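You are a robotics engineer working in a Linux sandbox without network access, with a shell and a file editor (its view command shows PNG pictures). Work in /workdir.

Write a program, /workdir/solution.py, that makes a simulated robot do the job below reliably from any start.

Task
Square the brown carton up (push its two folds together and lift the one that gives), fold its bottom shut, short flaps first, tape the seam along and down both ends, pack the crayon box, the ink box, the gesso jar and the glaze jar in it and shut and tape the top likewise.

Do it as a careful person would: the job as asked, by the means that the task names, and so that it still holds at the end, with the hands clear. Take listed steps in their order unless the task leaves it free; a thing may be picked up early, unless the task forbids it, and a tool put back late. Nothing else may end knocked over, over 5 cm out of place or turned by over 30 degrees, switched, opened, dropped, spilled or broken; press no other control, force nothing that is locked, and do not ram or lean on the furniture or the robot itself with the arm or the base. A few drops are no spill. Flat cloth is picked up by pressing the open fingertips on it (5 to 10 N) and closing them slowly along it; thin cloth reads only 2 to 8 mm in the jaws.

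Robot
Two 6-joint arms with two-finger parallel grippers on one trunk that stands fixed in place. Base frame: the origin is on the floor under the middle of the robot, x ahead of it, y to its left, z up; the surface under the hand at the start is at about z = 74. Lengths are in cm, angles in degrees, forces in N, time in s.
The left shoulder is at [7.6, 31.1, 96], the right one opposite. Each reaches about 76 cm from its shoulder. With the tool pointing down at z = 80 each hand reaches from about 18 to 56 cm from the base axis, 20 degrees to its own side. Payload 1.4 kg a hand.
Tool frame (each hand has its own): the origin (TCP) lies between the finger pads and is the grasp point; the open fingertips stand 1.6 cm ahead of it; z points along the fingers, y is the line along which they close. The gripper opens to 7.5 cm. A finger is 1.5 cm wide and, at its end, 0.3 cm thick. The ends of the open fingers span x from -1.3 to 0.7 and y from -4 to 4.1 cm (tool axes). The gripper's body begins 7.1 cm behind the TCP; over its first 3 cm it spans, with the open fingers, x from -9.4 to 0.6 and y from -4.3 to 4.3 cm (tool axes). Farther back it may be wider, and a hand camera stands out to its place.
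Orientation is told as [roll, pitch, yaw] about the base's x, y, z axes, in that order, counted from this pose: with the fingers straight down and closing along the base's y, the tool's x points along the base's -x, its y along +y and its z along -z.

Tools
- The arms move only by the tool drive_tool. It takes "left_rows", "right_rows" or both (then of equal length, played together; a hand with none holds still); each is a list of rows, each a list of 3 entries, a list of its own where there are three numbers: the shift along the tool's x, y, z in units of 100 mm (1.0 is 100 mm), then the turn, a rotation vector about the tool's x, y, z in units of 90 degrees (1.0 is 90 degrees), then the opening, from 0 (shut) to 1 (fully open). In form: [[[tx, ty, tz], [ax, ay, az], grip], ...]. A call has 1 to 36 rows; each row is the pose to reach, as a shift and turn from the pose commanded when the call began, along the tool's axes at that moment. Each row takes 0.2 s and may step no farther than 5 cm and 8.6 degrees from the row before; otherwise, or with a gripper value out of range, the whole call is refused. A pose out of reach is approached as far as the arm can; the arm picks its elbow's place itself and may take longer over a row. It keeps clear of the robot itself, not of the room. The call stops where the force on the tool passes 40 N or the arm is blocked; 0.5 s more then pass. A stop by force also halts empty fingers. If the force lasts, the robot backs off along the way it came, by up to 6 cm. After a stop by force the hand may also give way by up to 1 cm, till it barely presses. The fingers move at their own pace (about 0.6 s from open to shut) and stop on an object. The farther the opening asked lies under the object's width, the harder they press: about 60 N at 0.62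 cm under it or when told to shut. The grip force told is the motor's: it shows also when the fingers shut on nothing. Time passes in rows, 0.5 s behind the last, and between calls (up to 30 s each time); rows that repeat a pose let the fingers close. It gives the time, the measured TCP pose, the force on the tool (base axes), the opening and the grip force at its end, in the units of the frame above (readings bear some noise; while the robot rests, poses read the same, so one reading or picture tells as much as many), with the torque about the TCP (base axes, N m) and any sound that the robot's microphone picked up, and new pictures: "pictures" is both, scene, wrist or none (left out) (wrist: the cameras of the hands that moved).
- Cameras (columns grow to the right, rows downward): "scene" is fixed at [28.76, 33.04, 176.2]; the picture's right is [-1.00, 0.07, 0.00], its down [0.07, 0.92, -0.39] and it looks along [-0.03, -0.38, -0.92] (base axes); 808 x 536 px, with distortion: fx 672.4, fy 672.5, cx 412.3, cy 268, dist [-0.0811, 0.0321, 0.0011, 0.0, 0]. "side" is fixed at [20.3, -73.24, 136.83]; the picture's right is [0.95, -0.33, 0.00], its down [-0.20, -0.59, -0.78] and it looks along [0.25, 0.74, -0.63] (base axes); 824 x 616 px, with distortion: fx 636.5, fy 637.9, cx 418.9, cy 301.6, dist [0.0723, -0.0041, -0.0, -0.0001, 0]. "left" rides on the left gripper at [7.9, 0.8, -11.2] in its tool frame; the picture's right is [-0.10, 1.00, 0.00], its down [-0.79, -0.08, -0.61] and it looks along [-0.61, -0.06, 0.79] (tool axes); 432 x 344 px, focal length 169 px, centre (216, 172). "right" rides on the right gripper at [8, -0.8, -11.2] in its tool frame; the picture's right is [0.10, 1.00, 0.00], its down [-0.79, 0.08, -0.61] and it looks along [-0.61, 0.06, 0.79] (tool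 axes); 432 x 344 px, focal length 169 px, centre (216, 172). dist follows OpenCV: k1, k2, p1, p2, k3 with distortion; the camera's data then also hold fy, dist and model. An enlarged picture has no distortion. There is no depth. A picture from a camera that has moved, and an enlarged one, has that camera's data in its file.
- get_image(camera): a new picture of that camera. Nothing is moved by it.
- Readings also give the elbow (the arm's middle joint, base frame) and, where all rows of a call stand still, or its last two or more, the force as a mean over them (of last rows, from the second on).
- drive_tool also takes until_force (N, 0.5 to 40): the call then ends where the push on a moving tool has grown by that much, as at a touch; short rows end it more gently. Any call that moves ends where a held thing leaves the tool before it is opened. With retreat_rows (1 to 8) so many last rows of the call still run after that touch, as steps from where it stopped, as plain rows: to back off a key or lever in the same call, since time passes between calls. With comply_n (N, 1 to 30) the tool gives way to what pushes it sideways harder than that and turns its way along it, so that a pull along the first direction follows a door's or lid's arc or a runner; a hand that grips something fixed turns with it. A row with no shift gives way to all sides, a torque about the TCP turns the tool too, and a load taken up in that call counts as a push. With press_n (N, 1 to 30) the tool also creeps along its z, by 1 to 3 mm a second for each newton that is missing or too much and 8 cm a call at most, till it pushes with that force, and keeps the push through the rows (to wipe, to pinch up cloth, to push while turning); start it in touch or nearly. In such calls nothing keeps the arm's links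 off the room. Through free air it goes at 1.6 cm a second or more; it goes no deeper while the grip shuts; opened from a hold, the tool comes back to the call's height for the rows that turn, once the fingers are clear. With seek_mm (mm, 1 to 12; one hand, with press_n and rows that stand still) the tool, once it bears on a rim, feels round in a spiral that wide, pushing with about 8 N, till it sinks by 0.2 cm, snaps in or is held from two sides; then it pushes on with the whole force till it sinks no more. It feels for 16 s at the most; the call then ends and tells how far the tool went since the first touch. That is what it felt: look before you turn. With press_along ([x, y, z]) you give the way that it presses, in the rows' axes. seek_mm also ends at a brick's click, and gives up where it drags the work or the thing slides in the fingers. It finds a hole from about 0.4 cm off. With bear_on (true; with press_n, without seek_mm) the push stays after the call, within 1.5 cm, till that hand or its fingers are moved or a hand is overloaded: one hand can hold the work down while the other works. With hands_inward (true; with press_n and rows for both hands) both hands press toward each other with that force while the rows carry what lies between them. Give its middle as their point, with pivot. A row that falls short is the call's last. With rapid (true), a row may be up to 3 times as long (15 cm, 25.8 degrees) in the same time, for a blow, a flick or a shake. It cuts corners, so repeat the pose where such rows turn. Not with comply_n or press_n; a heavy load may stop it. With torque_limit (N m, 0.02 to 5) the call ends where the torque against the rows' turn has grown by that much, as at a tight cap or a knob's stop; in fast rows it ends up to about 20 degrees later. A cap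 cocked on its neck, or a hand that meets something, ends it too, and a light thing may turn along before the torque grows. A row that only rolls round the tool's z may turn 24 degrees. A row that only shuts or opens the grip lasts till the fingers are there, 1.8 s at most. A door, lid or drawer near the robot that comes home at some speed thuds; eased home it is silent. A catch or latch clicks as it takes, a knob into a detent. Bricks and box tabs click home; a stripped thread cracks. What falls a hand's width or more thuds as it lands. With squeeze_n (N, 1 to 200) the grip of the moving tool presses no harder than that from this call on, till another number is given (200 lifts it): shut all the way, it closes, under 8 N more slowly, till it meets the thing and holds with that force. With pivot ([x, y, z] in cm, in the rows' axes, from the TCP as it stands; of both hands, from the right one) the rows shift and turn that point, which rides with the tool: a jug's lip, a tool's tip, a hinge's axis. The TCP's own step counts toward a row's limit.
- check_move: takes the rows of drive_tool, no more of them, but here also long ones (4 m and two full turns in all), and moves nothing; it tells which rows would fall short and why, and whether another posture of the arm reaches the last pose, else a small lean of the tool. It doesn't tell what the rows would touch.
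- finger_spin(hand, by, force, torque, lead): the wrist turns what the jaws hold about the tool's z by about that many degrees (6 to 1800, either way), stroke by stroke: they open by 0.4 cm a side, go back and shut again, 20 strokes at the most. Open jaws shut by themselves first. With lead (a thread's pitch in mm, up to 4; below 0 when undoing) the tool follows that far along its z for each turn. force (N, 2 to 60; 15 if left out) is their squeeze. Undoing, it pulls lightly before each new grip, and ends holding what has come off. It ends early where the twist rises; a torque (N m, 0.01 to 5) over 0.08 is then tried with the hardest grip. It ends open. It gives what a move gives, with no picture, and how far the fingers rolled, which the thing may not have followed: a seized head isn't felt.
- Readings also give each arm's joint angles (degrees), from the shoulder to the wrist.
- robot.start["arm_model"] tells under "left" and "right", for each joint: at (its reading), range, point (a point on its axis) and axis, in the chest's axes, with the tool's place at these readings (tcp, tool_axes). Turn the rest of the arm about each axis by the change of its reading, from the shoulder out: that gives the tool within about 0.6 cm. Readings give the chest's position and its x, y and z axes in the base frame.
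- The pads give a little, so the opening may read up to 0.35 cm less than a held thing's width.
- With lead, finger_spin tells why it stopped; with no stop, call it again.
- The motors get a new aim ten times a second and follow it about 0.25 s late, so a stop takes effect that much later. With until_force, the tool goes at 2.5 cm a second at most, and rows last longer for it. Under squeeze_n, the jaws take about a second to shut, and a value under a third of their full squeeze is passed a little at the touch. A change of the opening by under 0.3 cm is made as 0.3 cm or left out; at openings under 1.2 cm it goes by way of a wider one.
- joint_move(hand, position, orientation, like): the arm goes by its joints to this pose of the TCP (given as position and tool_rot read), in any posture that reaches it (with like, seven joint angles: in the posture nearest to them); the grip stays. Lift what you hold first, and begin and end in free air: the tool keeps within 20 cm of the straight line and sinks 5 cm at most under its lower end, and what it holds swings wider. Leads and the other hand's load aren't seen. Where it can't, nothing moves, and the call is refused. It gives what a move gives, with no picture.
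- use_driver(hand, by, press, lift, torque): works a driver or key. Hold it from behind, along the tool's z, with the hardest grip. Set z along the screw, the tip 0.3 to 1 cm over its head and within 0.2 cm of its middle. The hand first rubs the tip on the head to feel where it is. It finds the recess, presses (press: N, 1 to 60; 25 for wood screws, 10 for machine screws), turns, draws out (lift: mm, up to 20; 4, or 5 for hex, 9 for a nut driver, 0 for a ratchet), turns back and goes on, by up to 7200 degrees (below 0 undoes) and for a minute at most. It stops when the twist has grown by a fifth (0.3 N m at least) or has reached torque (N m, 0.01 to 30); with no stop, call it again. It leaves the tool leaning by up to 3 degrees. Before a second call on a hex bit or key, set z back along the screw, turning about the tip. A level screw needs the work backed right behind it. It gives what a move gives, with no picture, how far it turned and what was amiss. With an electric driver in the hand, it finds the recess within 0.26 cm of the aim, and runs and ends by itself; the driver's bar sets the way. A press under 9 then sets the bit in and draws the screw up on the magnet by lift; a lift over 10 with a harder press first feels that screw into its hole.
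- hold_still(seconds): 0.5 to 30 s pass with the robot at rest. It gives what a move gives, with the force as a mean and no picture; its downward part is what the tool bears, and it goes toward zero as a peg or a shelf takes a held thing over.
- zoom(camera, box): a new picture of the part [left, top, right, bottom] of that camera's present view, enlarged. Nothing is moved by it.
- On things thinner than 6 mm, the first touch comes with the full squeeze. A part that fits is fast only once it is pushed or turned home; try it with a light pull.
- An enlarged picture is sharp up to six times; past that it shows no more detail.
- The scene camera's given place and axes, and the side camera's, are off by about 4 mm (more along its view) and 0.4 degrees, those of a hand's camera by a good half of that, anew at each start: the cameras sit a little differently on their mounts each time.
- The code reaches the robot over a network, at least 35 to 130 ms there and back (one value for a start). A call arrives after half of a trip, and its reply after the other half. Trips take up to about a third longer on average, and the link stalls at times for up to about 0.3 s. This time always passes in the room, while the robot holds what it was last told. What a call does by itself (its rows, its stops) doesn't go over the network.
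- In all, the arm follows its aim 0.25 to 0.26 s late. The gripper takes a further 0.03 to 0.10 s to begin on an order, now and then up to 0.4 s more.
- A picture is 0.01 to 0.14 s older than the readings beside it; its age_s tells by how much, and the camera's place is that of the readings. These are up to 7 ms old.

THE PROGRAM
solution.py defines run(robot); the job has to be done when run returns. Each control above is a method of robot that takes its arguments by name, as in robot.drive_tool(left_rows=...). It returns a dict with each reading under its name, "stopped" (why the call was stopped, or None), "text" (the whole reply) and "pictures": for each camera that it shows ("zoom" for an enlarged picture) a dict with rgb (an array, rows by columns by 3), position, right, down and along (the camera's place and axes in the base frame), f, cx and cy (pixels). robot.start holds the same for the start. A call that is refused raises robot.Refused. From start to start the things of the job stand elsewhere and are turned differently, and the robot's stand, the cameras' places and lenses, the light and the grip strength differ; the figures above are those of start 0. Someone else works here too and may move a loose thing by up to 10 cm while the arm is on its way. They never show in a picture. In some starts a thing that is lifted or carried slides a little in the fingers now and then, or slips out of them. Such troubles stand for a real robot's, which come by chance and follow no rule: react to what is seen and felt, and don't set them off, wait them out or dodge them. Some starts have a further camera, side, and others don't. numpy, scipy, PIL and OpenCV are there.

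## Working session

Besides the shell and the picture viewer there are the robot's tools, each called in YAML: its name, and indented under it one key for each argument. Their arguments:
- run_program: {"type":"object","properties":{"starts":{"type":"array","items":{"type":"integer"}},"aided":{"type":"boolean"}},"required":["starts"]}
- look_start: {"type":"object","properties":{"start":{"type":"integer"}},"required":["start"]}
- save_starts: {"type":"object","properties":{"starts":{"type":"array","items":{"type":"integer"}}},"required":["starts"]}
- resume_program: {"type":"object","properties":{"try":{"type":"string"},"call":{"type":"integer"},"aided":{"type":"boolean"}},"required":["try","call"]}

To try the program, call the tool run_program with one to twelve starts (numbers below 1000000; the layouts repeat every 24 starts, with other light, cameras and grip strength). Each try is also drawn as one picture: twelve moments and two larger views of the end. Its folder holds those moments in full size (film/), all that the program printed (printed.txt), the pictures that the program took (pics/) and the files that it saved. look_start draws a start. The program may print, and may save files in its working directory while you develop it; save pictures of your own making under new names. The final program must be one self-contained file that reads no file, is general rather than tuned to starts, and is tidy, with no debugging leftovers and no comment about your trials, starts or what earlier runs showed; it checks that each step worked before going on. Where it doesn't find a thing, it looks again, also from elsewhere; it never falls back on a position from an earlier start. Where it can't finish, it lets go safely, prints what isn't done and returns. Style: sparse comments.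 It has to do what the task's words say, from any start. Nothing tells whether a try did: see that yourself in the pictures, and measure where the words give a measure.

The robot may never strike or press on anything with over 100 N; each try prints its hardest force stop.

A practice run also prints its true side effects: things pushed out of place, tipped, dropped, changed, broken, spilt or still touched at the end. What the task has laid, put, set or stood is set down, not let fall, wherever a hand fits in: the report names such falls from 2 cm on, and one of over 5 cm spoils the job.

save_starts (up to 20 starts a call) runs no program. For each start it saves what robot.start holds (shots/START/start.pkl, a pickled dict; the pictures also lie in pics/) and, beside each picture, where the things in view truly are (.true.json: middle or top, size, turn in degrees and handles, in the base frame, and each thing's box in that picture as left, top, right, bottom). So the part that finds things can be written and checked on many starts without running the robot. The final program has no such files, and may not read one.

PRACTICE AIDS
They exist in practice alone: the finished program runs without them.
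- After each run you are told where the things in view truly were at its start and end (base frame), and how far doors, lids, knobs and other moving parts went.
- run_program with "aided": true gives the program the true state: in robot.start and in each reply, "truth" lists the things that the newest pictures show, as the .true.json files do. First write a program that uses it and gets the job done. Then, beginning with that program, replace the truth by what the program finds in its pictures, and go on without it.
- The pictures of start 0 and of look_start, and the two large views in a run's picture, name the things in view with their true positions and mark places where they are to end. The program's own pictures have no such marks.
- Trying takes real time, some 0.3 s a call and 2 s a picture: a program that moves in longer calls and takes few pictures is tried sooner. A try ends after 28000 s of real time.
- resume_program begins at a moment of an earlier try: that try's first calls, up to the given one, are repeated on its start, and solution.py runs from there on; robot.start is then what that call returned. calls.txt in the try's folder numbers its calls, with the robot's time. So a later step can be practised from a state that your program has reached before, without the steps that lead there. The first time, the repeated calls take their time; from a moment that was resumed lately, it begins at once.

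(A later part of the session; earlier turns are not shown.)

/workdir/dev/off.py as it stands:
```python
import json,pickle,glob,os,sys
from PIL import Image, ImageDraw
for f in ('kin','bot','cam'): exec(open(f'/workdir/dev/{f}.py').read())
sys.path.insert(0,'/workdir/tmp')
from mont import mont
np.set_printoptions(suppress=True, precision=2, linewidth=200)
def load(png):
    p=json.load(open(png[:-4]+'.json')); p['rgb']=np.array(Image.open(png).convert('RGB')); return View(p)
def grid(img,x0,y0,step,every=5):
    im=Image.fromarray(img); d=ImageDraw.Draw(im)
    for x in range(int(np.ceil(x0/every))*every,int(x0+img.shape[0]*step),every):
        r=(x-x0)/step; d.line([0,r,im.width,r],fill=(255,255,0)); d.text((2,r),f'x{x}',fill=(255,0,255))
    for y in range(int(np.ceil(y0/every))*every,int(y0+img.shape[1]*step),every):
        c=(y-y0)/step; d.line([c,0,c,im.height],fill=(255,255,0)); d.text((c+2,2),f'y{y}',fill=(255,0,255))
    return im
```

```bash
cd /workdir && for f in e4 e5 e6 e7 e10 e11 e13; do echo "=== $f"; cat dev/$f.py; done
```

```text
=== e4
def main(b):
    b.pic('scene')
    W0=t_flat(b); W1=level([42,-11.5+9,TABLE])
    pl,pr=20,25
    lead=dict(left=np.array([0.6,-0.3,1.6]),right=np.array([0.6,0.3,1.6]))
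    dz=dict(left=0,right=0)
    def hand(s,W,p,lean=28):
        T=W@tip_pose([0,0,0],pl if s=='left' else pr,-lean if s=='left' else lean)
        return moved(T,at(W,p)-at(T,lead[s])+[0,0,dz[s]])
    f=dict(left=lambda h:hand('left',W0,[0,1.0,h+0.28]),right=lambda h:hand('right',W0,[0,-39,h+0.28]))
    b.grip=dict(left=0,right=0)
    b.play(left=b.swing('left',f['left'](10)),right=b.swing('right',f['right'](10)))
    b.play(left=b.route('left',[f['left'](1)]),right=b.route('right',[f['right'](1)]))
    b.play(**{s:b.route(s,[f[s](0.2),b.chain[s].pushing(f[s](-0.3),[0,0,-4],lead[s])],cm=0.4) for s in SIDES})
    for s in SIDES:
        dz[s]=at(b.tcp(s),lead[s])[2]-TABLE-0.28; print(s,dz[s],b.force(s))
    h=dict(left=0.42,right=0.92); y=dict(left=0,right=-38); sg=dict(left=1,right=-1)
    P=lambda s,out:hand(s,W0,[0,y[s]+sg[s]*out,h[s]])
    b.play(**{s:[P(s,1.0)]*2 for s in SIDES})
    print([at(b.tcp(s),lead[s])-[0,0,dz[s]] for s in SIDES])
    b.play(**{s:b.route(s,[P(s,-0.8)],cm=0.3) for s in SIDES})
    E={s:at(inv(W0)@b.tcp(s),lead[s])-[0,0,dz[s]] for s in SIDES}; print(E,b.force('left'),b.force('right'))
    W0=moved(W0,W0[:3,1]*(E['left'][1]+E['right'][1]+38)/2)
    def poses(deg,W,gain=1.0,cap=14,out=0,sink=0):
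        a=np.radians(deg)
        C=np.array([0,-22-(16-sink)*np.cos(a),0.35+(16-sink)*np.sin(a)]); A=np.array([0,0,0.35])
        d=unit(A-C); tau=min(12+deg,70); F=gain*min(cap,tau/(22*16*np.sin(a)/np.linalg.norm(A-C)))
        rl=np.interp(deg,[70,105],[28,42])
        L=hand('left',W,[0,out+np.interp(deg,[10,90],[0,0.3]),0.6*np.sin(np.radians(rl))+0.15],rl)
        R=hand('right',W,C+[0,-out,0])
        d=W[:3,:3]@d; e=W[:3,1]
        fl=-e*F*(d@e)
        if deg>100:
            s=np.interp(deg,[100,125],[0,1]); d=unit(d*(1-s)+s*np.array([0,0.3,-1])); t=W[:3,:3]@[0,np.sin(a),np.cos(a)]
            F=gain*tau/16/(d@t)
        return b.chain['left'].pushing(L,fl,lead['left']),b.chain['right'].pushing(R,F*d,lead['right'])
    def rep(tag):
        t=b.truth; print(len(b.log)-1,tag,'|',t['left wall']['now'],t['brown carton']['centre'],t['brown carton']['tilt'],t['brown carton']['yaw'],b.force('left'),b.force('right'),at(b.tcp('left'),lead['left']),at(b.tcp('right'),lead['right']))
    def run(P,tag,**kw):
        P=P+P[-1:]*1; b.play(left=[p[0] for p in P],right=[p[1] for p in P],**kw); rep(tag)
    def to(P,n):
        return [(blend(b.cmd['left'],P[0],s),blend(b.cmd['right'],P[1],s)) for s in np.linspace(0,1,n+1)[1:]]
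    run(to(poses(2,W0,cap=4),5),'4N'); run(to(poses(2,W0,cap=10),5),'10N')
    run([poses(a,W0,cap=10+a) for a in np.linspace(2,10,8)],10)
    if b.truth['left wall']['now']<5: b.pic('side'); return
    sk=lambda a:np.interp(a,[20,60],[0,0.4])
    run([poses(a,W0,sink=sk(a)) for a in np.linspace(10,45,14)],45)
    run([poses(45,moved(blend(W0,W1,np.clip(s,0,1)),[0,0,0.6*min(1,(s+0.2)*5,(1.2-s)*5)]),sink=sk(45)) for s in np.linspace(-0.2,1.2,15)],'shift')
    run([poses(a,W1,sink=sk(a)) for a in np.linspace(45,75,12)],75)
    run([poses(a,W1,sink=sk(a)) for a in np.linspace(75,105,12)],105,pictures='scene')
    b.move('left',moved(b.cmd['left'],[-2,5,3]),moved(b.cmd['left'],[-10,18,14])); rep('away')
    a0=105
    for a1 in (120,135,150,135,120,105,90,75):
        P=[poses(a,W1,gain=1 if a1>a0 else np.interp(a,[90,150],[0,0.8]),sink=0.4)[1] for a in np.linspace(a0,a1,8)]; b.play(right=P+P[-1:],pictures='scene' if a1==150 else 'none'); rep(a1); a0=a1
    b.move('right',moved(b.cmd['right'],[-2,-5,6])); rep('free'); b.pic('scene'); b.pic('side')
=== e5
def main(b):
    b.pic('scene')
    pl,pr=20,25
    def low(T,h):
        z=min(at(T,[[0.6,0.3,1.6],[0.6,-0.3,1.6],[-0.6,0.3,1.6],[-0.6,-0.3,1.6]])[:,2]); return moved(T,[0,0,TABLE+h-z])
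    def go(L,R,n=4,hold=1):
        S=list(np.linspace(0,1,n+1)[1:])+[1]*hold
        return b.play(left=[blend(b.cmd['left'],L,s) for s in S],right=[blend(b.cmd['right'],R,s) for s in S])
    rl=rr=27
    W=t_flat(b)
    f=dict(left=lambda h:low(W@tip_pose([0,1.5,0],pl,-rl),h),right=lambda h:low(W@tip_pose([0,-39.5,0],pr,rr),h))
    go(f['left'](1),f['right'](1),5)
    dz={}
    for s in SIDES:
        for k in range(2):
            b.play(**{s:b.route(s,[f[s](-1.5)],cm=0.25)},until_force=3); d=b.tcp(s)[:3,3]-f[s](0)[:3,3]; print(s,d,b.force(s))
            dz[s]=d[2]; b.move(s,f[s](dz[s]+0.8))
    for hl,hr,lift in [(0.3,0.9,3),(0.1,0.9,3),(0.5,0.9,3),(0.3,0.5,3),(0.3,0.7,3),(0.3,1.1,3),(0.1,0.7,3),(0.5,0.7,3),(0.5,1.1,3),(0.3,0.9,1)]:
        W=t_flat(b)
        def P(F,lift,out=0):
            a=np.arcsin(lift/38); d=W[:3,:3]@[0,np.cos(a),-np.sin(a)]
            L=low(W@tip_pose([0,0.3+out,0],pl,-rl),dz['left']+hl)
            R=low(W@tip_pose([0,-0.3-38*np.cos(a)-out,0],pr,rr),dz['right']+hr+lift)
            return b.chain['left'].pushing(L,-F*d,(0,0,1.6)),b.chain['right'].pushing(R,F*d,(0,0,1.6))
        go(*P(0,0,0.8)); go(*P(3,0)); 
        s=f'hl{hl} hr{hr} lift{lift} z {b.tcp("left")[2,3]-f["left"](dz["left"])[2,3]:.2f} {b.tcp("right")[2,3]-f["right"](dz["right"])[2,3]:.2f}:'
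        go(*P(8,0)); go(*P(8,lift),8)
        for F in (8,12,15,18,21,24):
            r=go(*P(F,lift),2)
            s+=f" {b.force('left')[1]:.0f}N:{b.truth['left wall']['now']:.1f}/{b.truth['brown carton']['tilt']}"
            if b.truth['left wall']['now']>4 or r['stopped']: break
        go(*P(6,lift)); go(*P(4,0),8); go(*P(0,0,0.8))
        print(s,'->',b.truth['left wall']['now'],b.truth['brown carton']['centre'])
=== e6
def main(b):
    b.pic('scene'); b.pic('side')
    W=t_stand(b); print(W[:3,3])
    def tipat(T,p,F=(0,0,0),lead=(0,0,1.6)):
        T=W@T; return moved(T,at(W,p)-at(T,lead))
    def LF(h,a,r=6.0,off=0.8,F=0,up=0,y=0):
        sg=SIGN[h]; c,s=np.cos(np.radians(a)),np.sin(np.radians(a)); o=off-0.4*s
        T=tipat(tool([0,0,0],-55,58) if h=='left' else tool([0,0,0],60,35),[-sg*(8-r*s+o*c),y,r*c+o*s+up],lead=[0.6*s,0,1.6])
        return b.chain[h].pushing(T,F*W[:3,:3]@[sg*c,0,-s])
    both(b,{h:moved(b.cmd[h],[0,sg*6,4]) for h,sg in SIGN.items()})
    b.go('left',LF('left',0,off=2.5,up=5,y=8)); b.move('left',LF('left',0,off=2.5,y=8))
    H=lambda z:tipat(tool([0,0,0],0,17),[2,0,z],lead=[0.6,0,1.6])
    b.grip['right']=1
    b.go('right',H(7)); b.move('right',H(3.5),pictures='wrist'); b.move('right',H(-1.5),cm=0.7,pictures='scene'); b.show('hold'); b.folds()
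    a0=0
    for a1 in (15,30,45,60,75,90):
        b.move('left',*[LF('left',a,F=min(4,a*0.06),y=8) for a in np.linspace(a0,a1,3)],cm=0.7); b.show(f'{a1}'); b.folds(); a0=a1
    b.pic('side')
    b.move('right',H(12)); b.folds()
    b.grip['right']=0
    b.go('right',LF('right',0,off=2.5,up=5,y=-3)); b.move('right',LF('right',0,off=2.5,y=-3)); b.folds()
    b.move('right',*[LF('right',a,F=min(4,a*0.06),y=-3) for a in np.linspace(0,90,10)],cm=0.7,pictures='scene'); b.show('far'); b.folds()
    b.wait(4); b.pic('side')
    both(b,*[{h:LF(h,a,y=y) for h,y in (('left',8),('right',-3))} for a in np.linspace(90,30,5)]); b.folds()
    both(b,{h:moved(b.cmd[h],[0,sg*6,3]) for h,sg in SIGN.items()},pictures='scene'); b.pic('side'); b.folds()
=== e7
def main(b):
    b.pic('scene')
    W=t_stand(b); print(W[:3,3])
    def tipat(T,p,lead=(0,0,1.6)):
        T=W@T; return moved(T,at(W,p)-at(T,lead))
    pinch=lambda a,out=0: flap_pinch(W,-1,a,out)
    both(b,{h:moved(b.cmd[h],[0,sg*6,4]) for h,sg in SIGN.items()})
    b.move('left',moved(b.cmd['left'],[0,10,2]))
    b.grip['left']=0.5
    b.go('left',pinch(0,8)); b.move('left',pinch(0),cm=1.5)
    b.jaws('left',0,2,squeeze_n=40)
    H=lambda z:tipat(tool([0,0,0],0,15),[0.3-(z+1)*0.2,0,z],lead=[0.6,0,1.6])
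    b.grip['right']=1
    b.go('right',H(8)); b.move('right',H(3.5)); b.move('right',H(-1.2),cm=0.7); b.folds()
    b.move('left',*[pinch(a) for a in np.linspace(0,47,9)[1:]],cm=0.7)
    b.move('right',H(8)); b.go('right',tool([38,-30,100],0,30))
    b.move('left',*[pinch(a) for a in np.linspace(47,78,6)[1:]],cm=0.7); b.wait(3); b.folds()
    b.move('left',*[pinch(a) for a in np.linspace(78,45,6)[1:]],cm=0.7); b.jaws('left',0.3,2); b.move('left',pinch(45,6),pictures='scene'); b.folds()
    W=t_stand(b)
    pinch=lambda a,out=0: flap_pinch(W,1,a,out,dip=20)
    for a in (0,45,78): print(b.chain['left'].ik(pinch(a)))
    b.grip['left']=0.5
    b.move('left',pinch(0,6)); b.move('left',pinch(0),cm=1.5); b.jaws('left',0,2); b.folds()
    b.move('left',*[pinch(a) for a in np.linspace(0,78,14)[1:]],cm=0.7); b.wait(3); b.show('far'); b.folds()
    b.move('left',*[pinch(a) for a in np.linspace(78,45,6)[1:]],cm=0.7); b.jaws('left',0.3,2); b.move('left',pinch(45,6),pictures='scene'); b.folds()
    # the gun
    G=pose([37,-42.7,76.9]); H=tool([3.5,0,-0.5],pitch=20)
    b.grip['right']=0.7
    b.go('right',moved(G@H,[0,0,10])); b.move('right',G@H,cm=1.5,pictures='wrist'); b.jaws('right',0,2,squeeze_n=200); b.show('gun',['right']); print(t_gun(b))
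    G2=pose([37,-42,76.9],rot(EZ,42))
    b.move('right',moved(G@H,[0,0,0.6]),moved(G2@H,[0,0,0.6]),G2@H,cm=1,deg=4); b.jaws('right',0.7,2); b.move('right',moved(G2@H,[0,0,10]),pictures='both'); print(t_gun(b))
    H2=pose([3.5,0,-0.7],axes([np.sin(0.436),0,-np.cos(0.436)],EX))
    print(b.chain['right'].ik(G2@H2))
    b.go('right',moved(G2@H2,[0,0,10])); b.move('right',G2@H2,cm=1.5,pictures='both'); b.jaws('right',0,2); b.show('gun',['right']); print(t_gun(b))
    b.move('right',moved(G2@H2,[0,0,2]),cm=0.4); b.move('right',moved(G2@H2,[0,0,12]),cm=1.5,pictures='both'); b.show('gun',['right']); print(t_gun(b))
=== e10
def main(b):
    global H2
    b.pic('scene')
    def regauge():
        global H2
        G=b.tcp('right')@inv(H2); g=b.truth['red tape gun']; c=at(inv(G),g['centre']); h=at(inv(G),g['handles'][0]); d=c-h
        p=np.degrees(np.arctan2(d[2],d[0])); print('gauge',h,p)
        if abs(p)>1.5: H2=inv(pose([h[0],0,h[2]],rot(EY,-p)))@H2
    regauge()
    W=t_stand(b); yaw=np.degrees(np.arctan2(W[1,0],W[0,0])); print(W[:3,3],yaw); b.folds()
    def G(y,z,lean=0,F=(0,0,0),x=-0.3): return gun_cmd(b,at(W,[x,y,z]),90+yaw,lean,W[:3,:3]@F)
    def rep(tag):
        G=inv(W)@b.tcp('right')@inv(H2); r=at(G,ROLLER); c=b.truth['brown carton']
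        print(b.base+len(b.log)-1,tag,r,'lean %.0f'%np.degrees(np.arctan2(-G[1,0],-G[2,0])),'F',b.force('right')@W[:3,:3],b.now.get('heard',''),c['centre'],c['yaw'],c['tilt'])
        return 'snap' in str(b.now.get('heard',''))
    b.move('right',G(-15,-5),cm=1.5); rep('near'); regauge()
    b.move('right',G(-11,-5),cm=0.5); rep('touch')
    b.move('right',G(-11,2.3),G(-9.5,2.3),G(-9.5,1.5,0,[0,0,-5]),cm=0.6); rep('over')
    b.move('right',G(-3,1.5,0,[0,0.5,-5]),cm=0.8,pictures='scene'); rep('mid'); b.zoom('left',[120,60,330,230])
    T=b.tcp('left'); b.move('left',moved(T,[0,0,1]),moved(T,[-2,6,5]),cm=1.5)
    b.go('left',tool([25,55,100],20,20))
    b.move('right',G(4,1.5,30,[0,0.5,-5]),G(9.5,1.5,52,[0,0.5,-4]),cm=0.8,deg=3); rep('top')
    zoom_at(b,'side',at(W,[0,3,0]),14)
    for y,z in ((11,1.6),(12,1.5),(13,1.2),(13.5,0.5),(13.3,-0.5),(12.8,-1.2),(12.2,-2),(11.7,-3),(11.3,-4),(11.0,-5)):
        b.move('right',G(y,z,52),cm=0.4); s=rep((y,z))
        if s: break
    zoom_at(b,'side',at(W,[0,3,0]),14)
=== e11
def main(b):
    b.pic('scene')
    W=t_stand(b); yaw=np.degrees(np.arctan2(W[1,0],W[0,0])); print(W[:3,3],yaw); b.folds()
    def G(y,z,lean=0,F=(0,0,0),x=-0.3): return gun_cmd(b,at(W,[x,y,z]),90+yaw,lean,W[:3,:3]@F)
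    def rep(tag):
        G=inv(W)@b.tcp('right')@inv(H2); r=at(G,ROLLER); c=b.truth['brown carton']
        print(b.base+len(b.log)-1,tag,r,'lean %.0f'%np.degrees(np.arctan2(-G[1,0],-G[2,0])),'F',b.force('right')@W[:3,:3],b.now.get('heard',''),c['centre'],c['yaw'],c['tilt'])
        return 'snap' in str(b.now.get('heard',''))
    rep('start')
    print(b.chain['left'].ik(tool([52,22,84],-70,70,0))); b.go('left',tool([45,40,92],-40,50,0)); b.go('left',tool([52,22,84],-70,70,0)); b.pic('left')
    for y,z,l in ((13.2,-5.3,50),(14,-5.6,45),(14.6,-6,40),(15.2,-6.3,35),(15.8,-6.5,30),(16.4,-6.5,25),(17,-6.5,20),(17.6,-6.5,15),(18.2,-6.5,10)):
        b.move('right',G(y,z,l),cm=0.4,deg=2); s=rep((y,z,l))
        if l==45: zoom_at(b,'left',at(W,[0,11,-2]),7)
        if s: break
    zoom_at(b,'left',at(W,[0,11,-2]),7)
    b.move('right',G(y+2,z,l),G(y+2,6,20),G(-10,8,0),G(-25,8,0),cm=2,deg=5); rep('away')
    zoom_at(b,'side',at(W,[0,3,0]),14); zoom_at(b,'scene',at(W,[0,0,0]),14)
    b.move('right',G(-25,-8,0),cm=2,deg=5,pictures='wrist')
=== e13
Q={'left': [[30.0, 11.0, 105.0, 45.0, 108.0, 15.0], [11.0, -23.0, 130.0, 42.0, 82.0, 16.0], [18.0, 12.0, 120.0, 1.0, 72.0, 13.0], [40.0, 27.0, 107.0, -6.0, 74.0, -19.0], [26.0, 37.0, 81.0, 34.0, 55.0, -28.0], [41.0, 9.0, 71.0, 68.0, 64.0, -17.0], [36.0, 4.0, 101.0, 42.0, 96.0, -29.0], [17.0, -14.0, 112.0, 38.0, 80.0, -55.0], [31.0, -33.0, 122.0, 44.0, 60.0, -74.0], [24.0, -9.0, 107.0, 52.0, 63.0, -84.0], [5.0, -9.0, 109.0, 66.0, 56.0, -72.0], [15.0, 14.0, 88.0, 45.0, 58.0, -93.0], [17.0, 17.0, 113.0, 34.0, 64.0, -88.0], [7.0, -15.0, 142.0, 19.0, 70.0, -97.0], [-7.0, -7.0, 147.0, 24.0, 37.0, -106.0], [13.0, -9.0, 153.0, -10.0, 66.0, -53.0], [25.0, 15.0, 125.0, 8.0, 104.0, -93.0], [58.0, 12.0, 90.0, 52.0, 98.0, -78.0], [73.0, 22.0, 83.0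, 48.0, 117.0, -78.0], [69.0, 8.0, 86.0, 67.0, 101.0, -106.0], [27.0, 9.0, 80.0, 56.0, 110.0, -69.0], [46.0, 50.0, 59.0, 64.0, 102.0, -53.0], [49.0, 18.0, 94.0, 51.0, 136.0, -24.0], [18.0, 24.0, 76.0, 59.0, 52.0, 42.0], [1.0, 24.0, 68.0, 62.0, 57.0, 66.0], [34.0, 9.0, 106.0, 21.0, 84.0, 82.0], [45.0, 30.0, 94.0, 30.0, 77.0, 73.0], [23.0, 33.0, 109.0, -1.0, 67.0, 90.0], [-4.0, -23.0, 137.0, 31.0, 68.0, 76.0], [41.0, 39.0, 66.0, 64.0, 121.0, 102.0]], 'right': [[8.0, 18.0, 113.0, 59.0, 118.0, 16.0], [-24.0, 22.0, 107.0, 26.0, 85.0, 14.0], [-34.0, 4.0, 136.0, 6.0, 65.0, 33.0], [-18.0, 12.0, 125.0, -4.0, 83.0, 11.0], [4.0, 5.0, 95.0, 38.0, 80.0, 51.0], [-4.0, 34.0, 86.0, 61.0, 63.0, 26.0], [45.0, 18.0, 111.0, 28.0, 86.0, 6.0], [46.0, -3.0, 120.0, 13.0, 108.0, 37.0], [30.0, 27.0, 107.0, -6.0, 96.0, 38.0], [18.0, -23.0, 127.0, 41.0, 70.0, -1.0], [37.0, -24.0, 129.0, 36.0, 103.0, -9.0], [29.0, -16.0, 115.0, 73.0, 129.0, -27.0], [-7.0, -4.0, 87.0, 66.0, 105.0, -60.0], [-1.0, 30.0, 92.0, 48.0, 75.0, -65.0], [-8.0, 4.0, 113.0, 32.0, 103.0, -66.0], [-39.0, -38.0, 133.0, 46.0, 70.0, -32.0], [-47.0, -17.0, 114.0, 72.0, 44.0, -13.0], [0.0, -25.0, 137.0, 23.0, 86.0, 55.0], [2.0, -8.0, 115.0, 60.0, 119.0, 69.0], [-8.0, -17.0, 135.0, 46.0, 104.0, 98.0], [-9.0, 23.0, 86.0, 52.0, 85.0, 99.0], [15.0, 7.0, 78.0, 70.0, 112.0, 106.0], [34.0, 41.0, 56.0, 52.0, 103.0, 85.0], [37.0, 51.0, 51.0, 69.0, 124.0, 93.0], [7.0, 13.0, 123.0, -5.0, 95.0, 104.0], [25.0, 33.0, 86.0, 42.0, 118.0, -22.0], [30.0, 44.0, 54.0, 65.0, 84.0, -36.0], [35.0, 38.0, 82.0, 45.0, 83.0, -80.0], [26.0, 45.0, 49.0, 74.0, 54.0, -88.0], [-12.0, -0.0, 96.0, 56.0, 49.0, -81.0]]}
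def main(b):
    data=[]; b.grip=dict(left=0,right=0)
    park=dict(left=tool([22,58,100],40,20),right=tool([22,-55,100],-40,20))
    b.play(**{s:b.swing(s,park[s]) for s in SIDES}); data.append(dict(s='scene',pic=b.pic('scene'),truth=b.truth))
    data.append(dict(s='scene',pic=zoom_at(b,'scene',[52,-12,76],36)['pictures']['zoom'] if 0 else zoom_at(b,'scene',[52,-12,76],36)))
    for s in SIDES:
        c=b.chain[s]; b.go(s,c.fk(np.array([0,0,90,80,90,0.])))
        for q in Q[s]:
            T=c.fk(np.array(q)); r=b.play(**{s:b.swing(s,T)+[T]},pictures='wrist')
            data.append(dict(s=s,q=b.joints(s),T=b.tcp(s),cmd=T,pic=r['pictures'][s]))
        b.go(s,c.fk(np.array([0,0,90,80,90,0.]))); b.go(s,park[s])
    pickle.dump(data,open('cal.pkl','wb'))
```

```bash
cd /workdir && cat tmp/c4.py; echo ======; cat tmp/c8.py; echo =====; cat tmp/p1.py; echo ====; cat tmp/c1.py; cat tmp/mont.py; ls runs
```

```text
exec(open('/workdir/dev/off.py').read()); exec(open('/workdir/dev/extra.py').read()); exec(open('/workdir/dev/body.py').read())
import time
from scipy.optimize import least_squares
sift=cv2.SIFT_create(contrastThreshold=0.02)
ch={s:Chain(s) for s in SIDES}
def small(x): return pose(x[:3],Rot.from_rotvec(np.radians(x[3:6])).as_matrix())
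MASK=np.full((344,432),255,np.uint8); cv2.fillPoly(MASK,[np.array([[216,140],[262,215],[312,240],[312,290],[280,344],[150,344],[125,290],[125,235],[170,215]])],0)
def feats(v,wrist):
    g=cv2.cvtColor(v.rgb,cv2.COLOR_RGB2GRAY); k,d=sift.detectAndCompute(g,MASK if wrist else None)
    d=np.sqrt(d/d.sum(1,keepdims=True)); u=np.array([p.pt for p in k])-0.25
    n=v.rays(u)@v.R
    return n/np.linalg.norm(n,axis=1,keepdims=True),d,np.array([p.size for p in k])/v.K[0,0]*57.3
def epi(C,M):
    i,j,na,nb=M[:4]
    a,b=np.einsum('nij,nj->ni',C[i,:3,:3],na),np.einsum('nij,nj->ni',C[j,:3,:3],nb); t=C[j,:3,3]-C[i,:3,3]; t/=np.linalg.norm(t,axis=1,keepdims=True)
    ea,eb=np.cross(t,a),np.cross(t,b)
    return np.degrees((ea*b).sum(1)/np.sqrt((ea**2).sum(1)+(eb**2).sum(1)+1e-3))
def grav(c,q):
    h=lambda F:(0.5*(F[0][2]+F[1][2])*1.0+0.5*(F[1][2]+F[2][2])*1.0+F[3][2]*0.5+at(F[4],[-3,0,-10])[2]*0.9)
    h0=h(c.frames(q))
    return -np.array([h(c.frames(q+e*0.01))-h0 for e in np.eye(6)])/np.radians(0.01)*9.81/100
def prep(run):
    f=run+'/prep.pkl'
    if os.path.exists(f): return pickle.load(open(f,'rb'))
    D=pickle.load(open(run+'/cal.pkl','rb')); prev={}
    for d in D:
        v=View(d['pic']); d['C']=pose(v.p,v.R); d['n'],d['d'],d['sz']=feats(v,d['s']!='scene')
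        if d['s']!='scene':
            c=ch[d['s']]; d['qq']=c.ik(d['T']); d['X']=inv(c.fk(d['qq']))@d['C']; d['g']=grav(c,d['qq']); d['dir']=np.sign(d['qq']-prev.get(d['s'],np.array([0,0,90,80,90,0.]))); prev[d['s']]=d['qq']
    M=[]
    for i,a in enumerate(D):
        for j,b in enumerate(D[:i]):
            if np.linalg.norm(a['C'][:3,3]-b['C'][:3,3])<4: continue
            S=a['d']@b['d'].T; k=S.argmax(1); dist=np.sqrt(np.maximum(2-2*np.partition(S,-2,axis=1)[:,-2:],0))
            ok=np.nonzero((dist[:,1]<0.75*dist[:,0])&(S.argmax(0)[k]==np.arange(len(k))))[0]
            if len(ok)>=6: M.append((np.full(len(ok),i),np.full(len(ok),j),a['n'][ok],b['n'][k[ok]],np.maximum(a['sz'][ok],b['sz'][k[ok]])))
    M=[np.concatenate(x) for x in zip(*M)]
    ok=abs(epi(np.array([d['C'] for d in D]),M))<9; M=[m[ok] for m in M]
    for d in D: d.pop('d')
    pickle.dump((D,M),open(f,'wb')); return D,M
def solve(cams,sig,M,x=None,scales=(2,0.6,0.2,0.1),its=4):
    x=np.zeros(len(sig)) if x is None else x.copy(); i,j=M[:2]; nz=0.06+0.02*M[4]
    for sc in scales:
        for _ in range(its):
            C=cams(x); e=epi(C,M)
            Ja=np.stack([(epi2(C@small(d*1e-3),C,M)-e)/1e-3 for d in np.eye(6)],1); Jb=np.stack([(epi2(C,C@small(d*1e-3),M)-e)/1e-3 for d in np.eye(6)],1)
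            Ci=np.linalg.inv(C); P=np.zeros((len(C),6,len(x)))
            for k in range(len(x)):
                if sig[k]>1e-5:
                    E=Ci@cams(x+np.eye(len(x))[k]*1e-3); P[:,:3,k]=E[:,:3,3]/1e-3; P[:,3:,k]=np.degrees(Rot.from_matrix(E[:,:3,:3]).as_rotvec())/1e-3
            s=np.maximum(nz,sc); w=1/(s**2*(1+(e/s)**2)**2)*0.3
            N=len(C); J=np.zeros((len(e),N,6),np.float32); J[np.arange(len(e)),i]=Ja; J[np.arange(len(e)),j]=Jb; J=J.reshape(len(e),-1); P=P.reshape(-1,len(x))
            H=P.T@(J.T@(J*w[:,None].astype(np.float32)))@P+np.diag(1/sig**2); g=P.T@(J.T@(w*e))+x/sig**2
            x-=np.linalg.solve(H,g)
    e=epi(cams(x),M)
    return x,e,np.linalg.inv(H),np.sum((e/nz)**2/(1+(e/nz)**2))
def epi2(A,B,M):
    return epi(np.concatenate([A,B]),[M[0],M[1]+len(A),M[2],M[3]])
NAMES=dict(off=[1.5,1.5,1.5,3,3,4],cam=[.15]*3+[.15]*3,flex=[1e-6,.2,.2,1,1,1],lash=[1e-6,.2,.2,.2,.2,.2],drive=[.2]*6,gear=[1]*6,base=[.3,.3,.3,.3,.3,1e-6],link=[.3]*6)
def cams_of(D):
    def cams(x):
        out=[]
        for d in D:
            if d['s']=='scene': out.append(d['C']@small(x[96:])); continue
            y=x[:48].reshape(8,6) if d['s']=='left' else x[48:96].reshape(8,6); c=ch[d['s']]
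            c.UPPER,c.FORE,c.WRIST,c.HAND,c.OFFSET=np.array([26.4,25.22,7.39,16.64,4.39])+y[7,:5]
            q=d['qq']+y[0]+y[2]*d['g']+y[3]*np.tanh(d['g']/0.03)+y[4]*d['dir']+y[5]*(d['qq']-[0,0,100,50,90,0])/100
            out.append(pose(c.base)@small(y[6])@pose(-c.base)@c.fk(q)@d['X']@small(y[1]))
        return np.array(out)
    return cams
def sigs(use): return np.r_[np.tile(np.concatenate([np.array(v)*(1 if k in use else 1e-7) for k,v in NAMES.items()]),2),.3,.3,.5,.25,.25,.25]
if __name__=='__main__':
  for run in sys.argv[1:]:
    t0=time.time(); D,M=prep(run); print(run,len(M[0]),'scene',(M[1]<2).sum(),time.time()-t0); cams=cams_of(D)
    x0,e,_,c0=solve(cams,sigs(['off','cam']),M); print('base',np.percentile(abs(e),[25,50,75]).round(3),c0,x0[:12],x0[48:60],x0[96:],time.time()-t0,sep='\n  ')
    for k in list(NAMES)[2:]:
        x,e,_,c=solve(cams,sigs(['off','cam',k]),M,x0,(0.2,0.1),2); n=list(NAMES).index(k)
        print(k,'%.3f %.0f'%(np.median(abs(e)),c-c0),x[n*6:n*6+6],x[48+n*6:54+n*6])
======
exec(open('/workdir/tmp/c4.py').read().split("if __name__")[0])
NAMES['base']=[.6,.6,.3,.3,.3,1e-6]
DM=[prep(r) for r in sys.argv[1:]]
FLEX=np.array([0,.04,.04,.25,.75,1.0])
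def sub(M,idx):
    ok=np.isin(M[0],idx)&np.isin(M[1],idx); m=np.full(100,-1); m[idx]=np.arange(len(idx))
    return [m[M[0][ok]],m[M[1][ok]]]+[a[ok] for a in M[2:]]
def fit(D,M):
    D=[dict(d,qq=d['qq']+FLEX*d['g']-0.04*d['dir']) if d['s']!='scene' else d for d in D]
    return solve(cams_of(D),sigs(['off','cam','base']),M,its=3)[0]
W=[('left',tool([42,2,76],0,20,-28)),('left',tool([42,2,85],0,60,-40)),('left',tool([35,-4,97],-45,80)),('left',tool([40,-5,93],-95,50)),('left',tool([45,15,76],30,10)),
   ('right',tool([45,-38,76],0,25,28)),('right',tool([42,-24,85],0,60,40)),('right',tool([42,-14,92],45,15)),('right',tool([40,-44,77],0,20)),('right',gun_pose([44,-14,93],135,20)@H2)]
def pts(x,D):
    E=[dict(s=s,qq=ch[s].ik(T),g=0,dir=0,X=np.eye(4)) for s,T in W]; y=x.copy(); y[6:12]=0; y[54:60]=0
    C=cams_of(E+[D[0]])(y); P=[c[:3,3] for c in C[:-1]]+[at(C[-2]@inv(H2),ROLLER)]
    G=np.array([[35,0,74],[55,0,74],[35,-35,74],[55,-35,74],[44,-14,92]]); return np.vstack([P,at(C[-1]@inv(D[0]['C']),G)]),C[-1][:3,3]
def err(a,b):
    (A,_),(B,cam)=a,b; d=(B[-5:]-cam); d/=np.linalg.norm(d,axis=1,keepdims=True)
    def r(x):
        e=at(small(x),A-[44,-14,80])+[44,-14,80]-B; e[-5:]-=d*(e[-5:]*d).sum(1,keepdims=True); return e
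    return np.linalg.norm(r(least_squares(lambda x:r(x).ravel(),np.zeros(6)).x),axis=1)
ref=[]
for D,M in DM:
    x=fit(D,M); ref.append(pts(x,D)); print(x[:12],x[36:42],'\n',x[48:60],x[84:90],x[96:])
rng=np.random.default_rng(0)
for n in (6,8,8,10,10,10,12,12):
    idx=np.r_[0,1,np.sort(2+rng.choice(30,n,replace=False)),np.sort(32+rng.choice(30,n,replace=False))]; t0=time.time(); out=[]
    for (D,M),r in zip(DM,ref):
        m=sub(M,idx); e=err(pts(fit([D[i] for i in idx],m),D),r); out.append('%d %.2f/%.2f'%(len(m[0]),e.mean(),e.max()))
    print(n,out,'%.1fs'%((time.time()-t0)/3),idx[2:].tolist(),flush=True)
=====
exec(open('/workdir/dev/off.py').read()); exec(open('/workdir/dev/extra.py').read()); exec(open('/workdir/dev/body.py').read())
rng=np.random.default_rng(2); out={}
def safe(B):
    return min((B[:,2]-B[:,3]).min()-83,((54.5-B[:,0])*0.81+(B[:,2]-74)*0.585-B[:,3]).min()-3,box_gap(B[:-6],np.eye(4),[-15,-40,0],[14,40,93])-3)
for s in SIDES:
    c=Chain(s); Q=[]
    while len(Q)<30:
        T=tool([rng.uniform(25,55),rng.uniform(-18,25) if s=='left' else rng.uniform(-45,5),rng.uniform(85,112)],rng.uniform(-180,180),rng.uniform(-20,80),rng.uniform(-50,50))
        q=c.ik(T)
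        if c.margin(q)<12 or safe(arm_balls(c,q))<0: continue
        C=T@cam_pose(s); d=C[:3,:3]@unit([0,-0.4,1])
        if d[2]>-0.3: continue
        h=C[:3,3]+d*(74-C[2,3])/d[2]
        if not(30<h[0]<85 and -55<h[1]<20): continue
        Q.append(q)
    q=np.array([0,0,90,80,90,0.]); O=[]
    while Q:
        ok=[i for i,a in enumerate(Q) if min(safe(arm_balls(c,q+(a-q)*t)) for t in np.linspace(0,1,8))>-2]
        if not ok: break
        i=min(ok,key=lambda i:abs(Q[i]-q).max()); q=Q.pop(i); O.append(np.round(q).tolist())
    out[s]=O; print(s,len(O)); print(np.array(O).min(0),np.array(O).max(0))
open('dev/e13.py','w').write('Q='+repr(out)+'''
def main(b):
    data=[]; b.grip=dict(left=0,right=0)
    park=dict(left=tool([22,58,100],40,20),right=tool([22,-55,100],-40,20))
    b.play(**{s:b.swing(s,park[s]) for s in SIDES}); data.append(dict(s='scene',pic=b.pic('scene'),truth=b.truth))
    data.append(dict(s='scene',pic=zoom_at(b,'scene',[52,-12,76],36)['pictures']['zoom'] if 0 else zoom_at(b,'scene',[52,-12,76],36)))
    for s in SIDES:
        c=b.chain[s]; b.go(s,c.fk(np.array([0,0,90,80,90,0.])))
        for q in Q[s]:
            T=c.fk(np.array(q)); r=b.play(**{s:b.swing(s,T)+[T]},pictures='wrist')
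            data.append(dict(s=s,q=b.joints(s),T=b.tcp(s),cmd=T,pic=r['pictures'][s]))
        b.go(s,c.fk(np.array([0,0,90,80,90,0.]))); b.go(s,park[s])
    pickle.dump(data,open('cal.pkl','wb'))
''')
====
exec(open('/workdir/dev/off.py').read())
exec(open('/workdir/dev/extra.py').read())
from scipy.optimize import least_squares
from scipy import ndimage as ni
DIRS=np.array([[np.cos(a),np.sin(a)] for a in np.linspace(0,2*np.pi,24,endpoint=False)])
def model(t):
    if 'jar' in t['name']:
        return np.array([[2.5*np.cos(a),2.5*np.sin(a),2.0] for a in np.linspace(0,6.283,48)])+t['centre']
    return (np.array([[a,b,c] for a in(-.5,.5) for b in(-.5,.5) for c in(-.5,.5)])*t['size'])@rot(EZ,t['yaw']).T+t['centre']
def masks(rgb):
    h=cv2.cvtColor(rgb,cv2.COLOR_RGB2HSV).astype(int); H,S,V=h[...,0],h[...,1],h[...,2]
    return {'crayon box':(H>100)&(H<135)&(S>50)&(V>25),'ink box':((H>160)|(H<3))&(S>110)&(V>30),'glaze jar':(H>14)&(H<30)&(S>170)&(V>150),'gesso jar':(S<40)&(V>205)}
def observe(run):
    D=pickle.load(open(run+'/cal.pkl','rb')); F=sorted(glob.glob(run+'/pics/*_zoom.png'))
    items={t['name']:t for d in D for t in d['truth'] if t['name'] in('crayon box','ink box','gesso jar','glaze jar')}
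    ims=[]
    for d,f in zip(D,F):
        v=load(f); d['v']=v; M=masks(v.rgb); d['obs']={}
        im=v.rgb.copy()
        for n,t in items.items():
            m=ni.binary_opening(ni.binary_closing(M[n],iterations=1),iterations=1); lab,k=ni.label(m)
            u=v.pixels(model(t)); area=cv2.contourArea(cv2.convexHull(u.astype(np.float32)))
            best=None
            for i in range(1,k+1):
                yy,xx=np.nonzero(lab==i); P=np.column_stack([xx,yy]).astype(np.float32)
                if len(P)<0.3*area: continue
                a=cv2.contourArea(cv2.convexHull(P))
                if not 0.55<a/area<1.6: continue
                dist=np.linalg.norm(P.mean(0)-u.mean(0))
                if dist<70 and(best is None or dist<best[0]): best=(dist,P)
            if best:
                d['obs'][n]=(model(t),(best[1]@DIRS.T).max(0)+0.3); cv2.polylines(im,[cv2.convexHull(best[1]).astype(int)],True,(0,255,0))
            cv2.polylines(im,[cv2.convexHull(u.astype(np.float32)).astype(int)],True,(255,0,255))
        ims.append(im)
    return D,ims
def resid(d,C):
    v=d['v']; out=[]
    for n,(P,sup) in d['obs'].items():
        Q=at(inv(C),P); u=Q[:,:2]/Q[:,2:]*v.K[0,0]+v.K[:2,2]-0.5
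        out.append((u@DIRS.T).max(0)-sup)
    return np.concatenate(out)
def small(x): return pose(x[:3],Rot.from_rotvec(np.radians(x[3:6])).as_matrix())
if __name__=='__main__':
  for run in sys.argv[1:]:
    D,ims=observe(run); print(run)
    Image.fromarray(np.vstack([np.hstack(ims[i:i+4]) for i in (0,4,16,20)])).save('tmp/m.png')
    for d in D:
        C=pose(d['v'].p,d['v'].R); T=d['T']; X=inv(T)@C
        r=least_squares(lambda x:resid(d,T@small(x)@X),np.zeros(6),loss='cauchy',f_scale=8)
        r=least_squares(lambda x:resid(d,T@small(x)@X),r.x,loss='cauchy',f_scale=1)
        print(d['s'][0],np.round(d['q']),len(d['obs']),'tool',r.x,'world',T[:3,:3]@r.x[:3],'med %.2f'%np.median(abs(r.fun)))
import sys
from PIL import Image, ImageDraw
def mont(files, out, cols=3, w=640, labels=None):
    ims=[Image.open(f).convert('RGB') if isinstance(f,str) else f for f in files]
    h=max(int(im.height*w/im.width) for im in ims)
    rows=(len(ims)+cols-1)//cols
    M=Image.new('RGB',(cols*w,rows*h))
    for i,im in enumerate(ims):
        im=im.resize((w,int(im.height*w/im.width)),Image.LANCZOS)
        d=ImageDraw.Draw(im); d.rectangle([0,0,150,12],fill=(0,0,0)); d.text((2,0),labels[i] if labels else str(i),fill=(255,255,0))
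        M.paste(im,((i%cols)*w,(i//cols)*h))
    M.save(out)
if __name__=='__main__':
    out=sys.argv[1]; cols=int(sys.argv[2]); w=int(sys.argv[3]); fs=sys.argv[4:]
    mont(fs,out,cols,w,[f[-24:] for f in fs])
003_start0
004_start3
005_start15
006_start15
007_start15
008_start15
009_start15
010_start15
011_start15
012_start15
013_start15
014_start15
015_start15
016_start15
017_start15
018_start15
019_start15
020_start15
021_start15
022_start15
023_start15
024_start15
025_start15
026_start15
027_start15
028_start15
029_start15
030_start15
031_start15
032_start15
033_start15
034_start15
035_start15
036_start11
036_start4
037_start15
038_start15
039_start15
040_start15
041_start15
042_start16
042_start4
042_start8
```

View /workdir/start0/pics/000_scene.png

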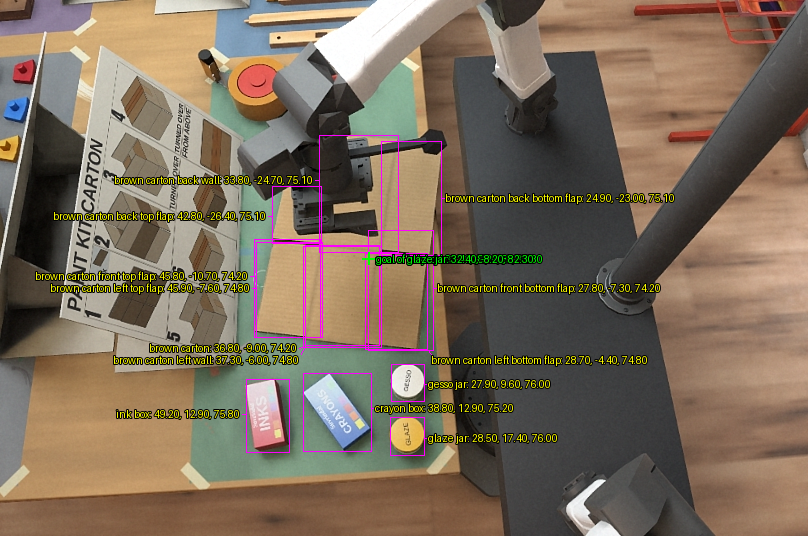

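```bash
cd /workdir && for r in 019 020 021 022 023 027 035 040 041; do echo $r; ls runs/${r}_start15 runs/${r}_start15/pics | tr '\n' ' ' | cut -c1-900; echo; done; cat runs/042_start4/calls.txt | head -8; cat tmp/lay.py
```

```text
019
runs/019_start15: calls.txt film film.png log.pkl pics printed.txt solution.py  runs/019_start15/pics: 000_left.json 000_left.png 000_right.json 000_right.png 000_scene.json 000_scene.png 000_side.json 000_side.png 001_scene.json 001_scene.png 017_scene.json 017_scene.png 022_scene.json 022_scene.png 031_scene.json 031_scene.png 032_side.json 032_side.png 

020
runs/020_start15: calls.txt film film.png log.pkl pics printed.txt solution.py  runs/020_start15/pics: 034_side.json 034_side.png 035_scene.json 035_scene.png 036_side.json 036_side.png 039_scene.json 039_scene.png 041_side.json 041_side.png 042_scene.json 042_scene.png 045_scene.json 045_scene.png 046_side.json 046_side.png 

021
runs/021_start15: calls.txt film film.png log.pkl pics printed.txt solution.py  runs/021_start15/pics: 035_side.json 035_side.png 036_scene.json 036_scene.png 037_side.json 037_side.png 040_scene.json 040_scene.png 042_side.json 042_side.png 043_scene.json 043_scene.png 046_scene.json 046_scene.png 053_scene.json 053_scene.png 055_scene.json 055_scene.png 056_side.json 056_side.png 058_scene.json 058_scene.png 059_side.json 059_side.png 

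022
runs/022_start15: calls.txt film film.png log.pkl pics printed.txt solution.py  runs/022_start15/pics: 060_scene.json 060_scene.png 061_side.json 061_side.png 

023
runs/023_start15: calls.txt film film.png log.pkl pics printed.txt solution.py  runs/023_start15/pics: 091_scene.json 091_scene.png 092_side.json 092_side.png 095_scene.json 095_scene.png 103_scene.json 103_scene.png 104_side.json 104_side.png 107_scene.json 107_scene.png 108_side.json 108_side.png 

027
runs/027_start15: calls.txt film film.png log.pkl pics printed.txt solution.py  runs/027_start15/pics: 092_scene.json 092_scene.png 110_scene.json 110_scene.png 119_scene.json 119_scene.png 121_right.json 121_right.png 125_right.json 125_right.png 125_scene.json 125_scene.png 127_right.json 127_right.png 127_scene.json 127_scene.png 130_right.json 130_right.png 130_scene.json 130_scene.png 

035
runs/035_start15: calls.txt film film.png log.pkl pics printed.txt solution.py  runs/035_start15/pics: 135_right.json 135_right.png 135_scene.json 135_scene.png 136_scene.json 136_scene.png 143_scene.json 143_scene.png 153_scene.json 153_scene.png 154_zoom.json 154_zoom.png 160_side.json 160_side.png 167_zoom.json 167_zoom.png 175_zoom.json 175_zoom.png 176_scene.json 176_scene.png 177_zoom.json 177_zoom.png 

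040
runs/040_start15: calls.txt film film.png log.pkl pics printed.txt solution.py  runs/040_start15/pics: 177_scene.json 177_scene.png 180_left.json 180_left.png 183_left.json 183_left.png 184_zoom.json 184_zoom.png 188_left.json 188_left.png 189_zoom.json 189_zoom.png 192_side.json 192_side.png 193_zoom.json 193_zoom.png 194_scene.json 194_scene.png 195_zoom.json 195_zoom.png 196_right.json 196_right.png 

041
runs/041_start15: calls.txt film film.png log.pkl pics printed.txt solution.py  runs/041_start15/pics: 197_right.json 197_right.png 198_scene.json 198_scene.png 201_right.json 201_right.png 202_zoom.json 202_zoom.png 205_left.json 205_left.png 206_zoom.json 206_zoom.png 

1 4.2 s drive_tool
2 4.4 s get_image
3 4.6 s get_image
4 4.7 s zoom
5 7.5 s drive_tool
6 9.6 s drive_tool
7 11.5 s drive_tool
8 13.5 s drive_tool
import json,glob,numpy as np
for k in range(24):
    T={}
    for f in glob.glob(f'shots/{k}/pics/*.true.json'):
        for t in json.load(open(f))['things']: T[t['name']]=t
    s=f"{k:2d} "
    s+=str(T['leaflet']['centre'][:2]) if 'leaflet' in T else '   --   '
    w=T.get('brown carton left wall'); 
    if w: 
        a=w['axis']; p=np.array(w['pivot'][:2]); c=np.array(w['centre'][:2]); u=(c-p)/np.linalg.norm(c-p)
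        s+=f" cart{np.round(p-3*u,0)} {np.degrees(np.arctan2(u[1],u[0]))-90:4.0f} "
    for n in ('crayon box','ink box','gesso jar','glaze jar'):
        t=T.get(n); s+=f" {n[:3]}({t['centre'][0]:3.0f},{t['centre'][1]:3.0f}"+(f",{t['yaw']:4.0f})" if 'box' in n else ')') if t else ' --'
    g=T.get('red tape gun')
    if g: s+=f" gun{np.round(np.array(g['handles'][0][:2]),0)} {g['yaw']}"
    print(s)
```

```bash
cd /workdir && python3 tmp/mont.py tmp/m.png 4 480 $(for i in 1 2 3 4 5 6 7 8 9 10 11 12; do echo shots/$i/pics/000_scene.png; done) ; cat shots/0/pics/000_scene.true.json | python3 -c "
import json,sys
d=json.load(sys.stdin)
for t in (d if isinstance(d,list) else d.get('things',d)): print(t)
" | cut -c1-330
```

```text
{'name': 'brown carton', 'centre': [36.8, -9.0, 74.2], 'size': [22.0, 10.1, 0.4], 'yaw': -101.0, 'tilt': 0, 'foot_top_z': [74.0, 74.3], 'box': [303, 246, 381, 347]}
{'name': 'crayon box', 'centre': [38.8, 12.9, 75.2], 'size': [10.5, 5.0, 2.4], 'yaw': -56.0, 'tilt': 0, 'foot_top_z': [74.0, 76.4], 'box': [303, 373, 371, 451]}
{'name': 'brown carton inside', 'top': [32.4, -8.2, 82.3], 'size': [20.8, 14.8], 'yaw': -101.0}
{'name': 'ink box', 'centre': [49.2, 12.9, 75.8], 'size': [9.5, 4.5, 3.6], 'yaw': -81.0, 'tilt': 0, 'foot_top_z': [74.0, 77.6], 'box': [246, 379, 289, 452]}
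{'name': 'gesso jar', 'centre': [27.9, 9.6, 76.0], 'size': [5.0, 5.0, 4.0], 'yaw': -103.0, 'tilt': 0, 'foot_top_z': [74.0, 78.0], 'box': [391, 364, 424, 401]}
{'name': 'glaze jar', 'centre': [28.5, 17.4, 76.0], 'size': [5.0, 5.0, 4.0], 'yaw': -85.0, 'tilt': 0, 'foot_top_z': [74.0, 78.0], 'box': [390, 417, 424, 455]}
{'name': 'brown carton left bottom flap', 'centre': [28.7, -4.4, 74.8], 'handles': [[25.1, -6.3, 74.9]], 'moves': 'turns', 'axis': [-0.18, -0.98, 0.03], 'pivot': [32.7, -5.2, 74.8], 'now': 0.0, 'shut_open': [90.0, 0.0], 'box': [365, 253, 427, 349]}
{'name': 'brown carton front bottom flap', 'centre': [27.8, -7.3, 74.2], 'handles': [[25.3, -3.2, 74.2]], 'moves': 'turns', 'axis': [0.18, 0.98, 0.0], 'pivot': [31.8, -8.0, 74.2], 'now': 0.0, 'shut_open': [90.0, 0.0], 'box': [368, 230, 433, 350]}
{'name': 'brown carton left wall', 'centre': [37.3, -6.0, 74.8], 'moves': 'turns', 'axis': [-0.98, 0.18, 0.0], 'pivot': [35.9, -13.9, 74.9], 'now': 2.0, 'shut_open': [90.0, 0.0], 'box': [305, 245, 379, 345]}
{'name': 'brown carton back bottom flap', 'centre': [24.9, -23.0, 75.1], 'handles': [[21.0, -25.9, 75.1]], 'moves': 'turns', 'axis': [-0.18, -0.98, 0.0], 'pivot': [28.9, -23.8, 75.1], 'now': 0.0, 'shut_open': [90.0, 0.0], 'box': [381, 141, 441, 255]}
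{'name': 'brown carton back wall', 'centre': [33.8, -24.7, 75.1], 'moves': 'turns', 'axis': [-0.98, 0.18, 0.0], 'pivot': [31.8, -35.5, 74.9], 'now': 178.0, 'shut_open': [90.0, 0.0], 'box': [319, 135, 398, 252]}
{'name': 'brown carton left top flap', 'centre': [45.9, -7.6, 74.8], 'handles': [[49.1, -8.2, 74.8]], 'moves': 'turns', 'axis': [0.18, 0.98, -0.03], 'pivot': [41.9, -6.9, 74.8], 'now': 0.0, 'shut_open': [90.0, 0.0], 'box': [256, 242, 322, 337]}
{'name': 'brown carton front top flap', 'centre': [45.8, -10.7, 74.2], 'handles': [[48.9, -11.3, 74.2]], 'moves': 'turns', 'axis': [-0.18, -0.98, 0.0], 'pivot': [41.8, -9.9, 74.2], 'now': 0.0, 'shut_open': [90.0, 0.0], 'box': [254, 239, 320, 337]}
{'name': 'brown carton right bottom flap', 'centre': [24.7, -26.0, 74.5], 'handles': [[22.0, -22.9, 74.4]], 'moves': 'turns', 'axis': [0.18, 0.98, -0.03], 'pivot': [28.7, -26.8, 74.5], 'now': -0.0, 'shut_open': [90.0, 0.0]}
{'name': 'brown carton right wall', 'centre': [33.3, -27.7, 74.5], 'moves': 'turns', 'axis': [-0.98, 0.18, 0.0], 'pivot': [34.8, -19.8, 74.3], 'now': 2.0, 'shut_open': [90.0, 0.0]}
{'name': 'brown carton back top flap', 'centre': [42.8, -26.4, 75.1], 'handles': [[46.0, -27.0, 75.1]], 'moves': 'turns', 'axis': [0.18, 0.98, 0.0], 'pivot': [38.8, -25.6, 75.1], 'now': 0.0, 'shut_open': [90.0, 0.0], 'box': [272, 186, 321, 243]}
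```

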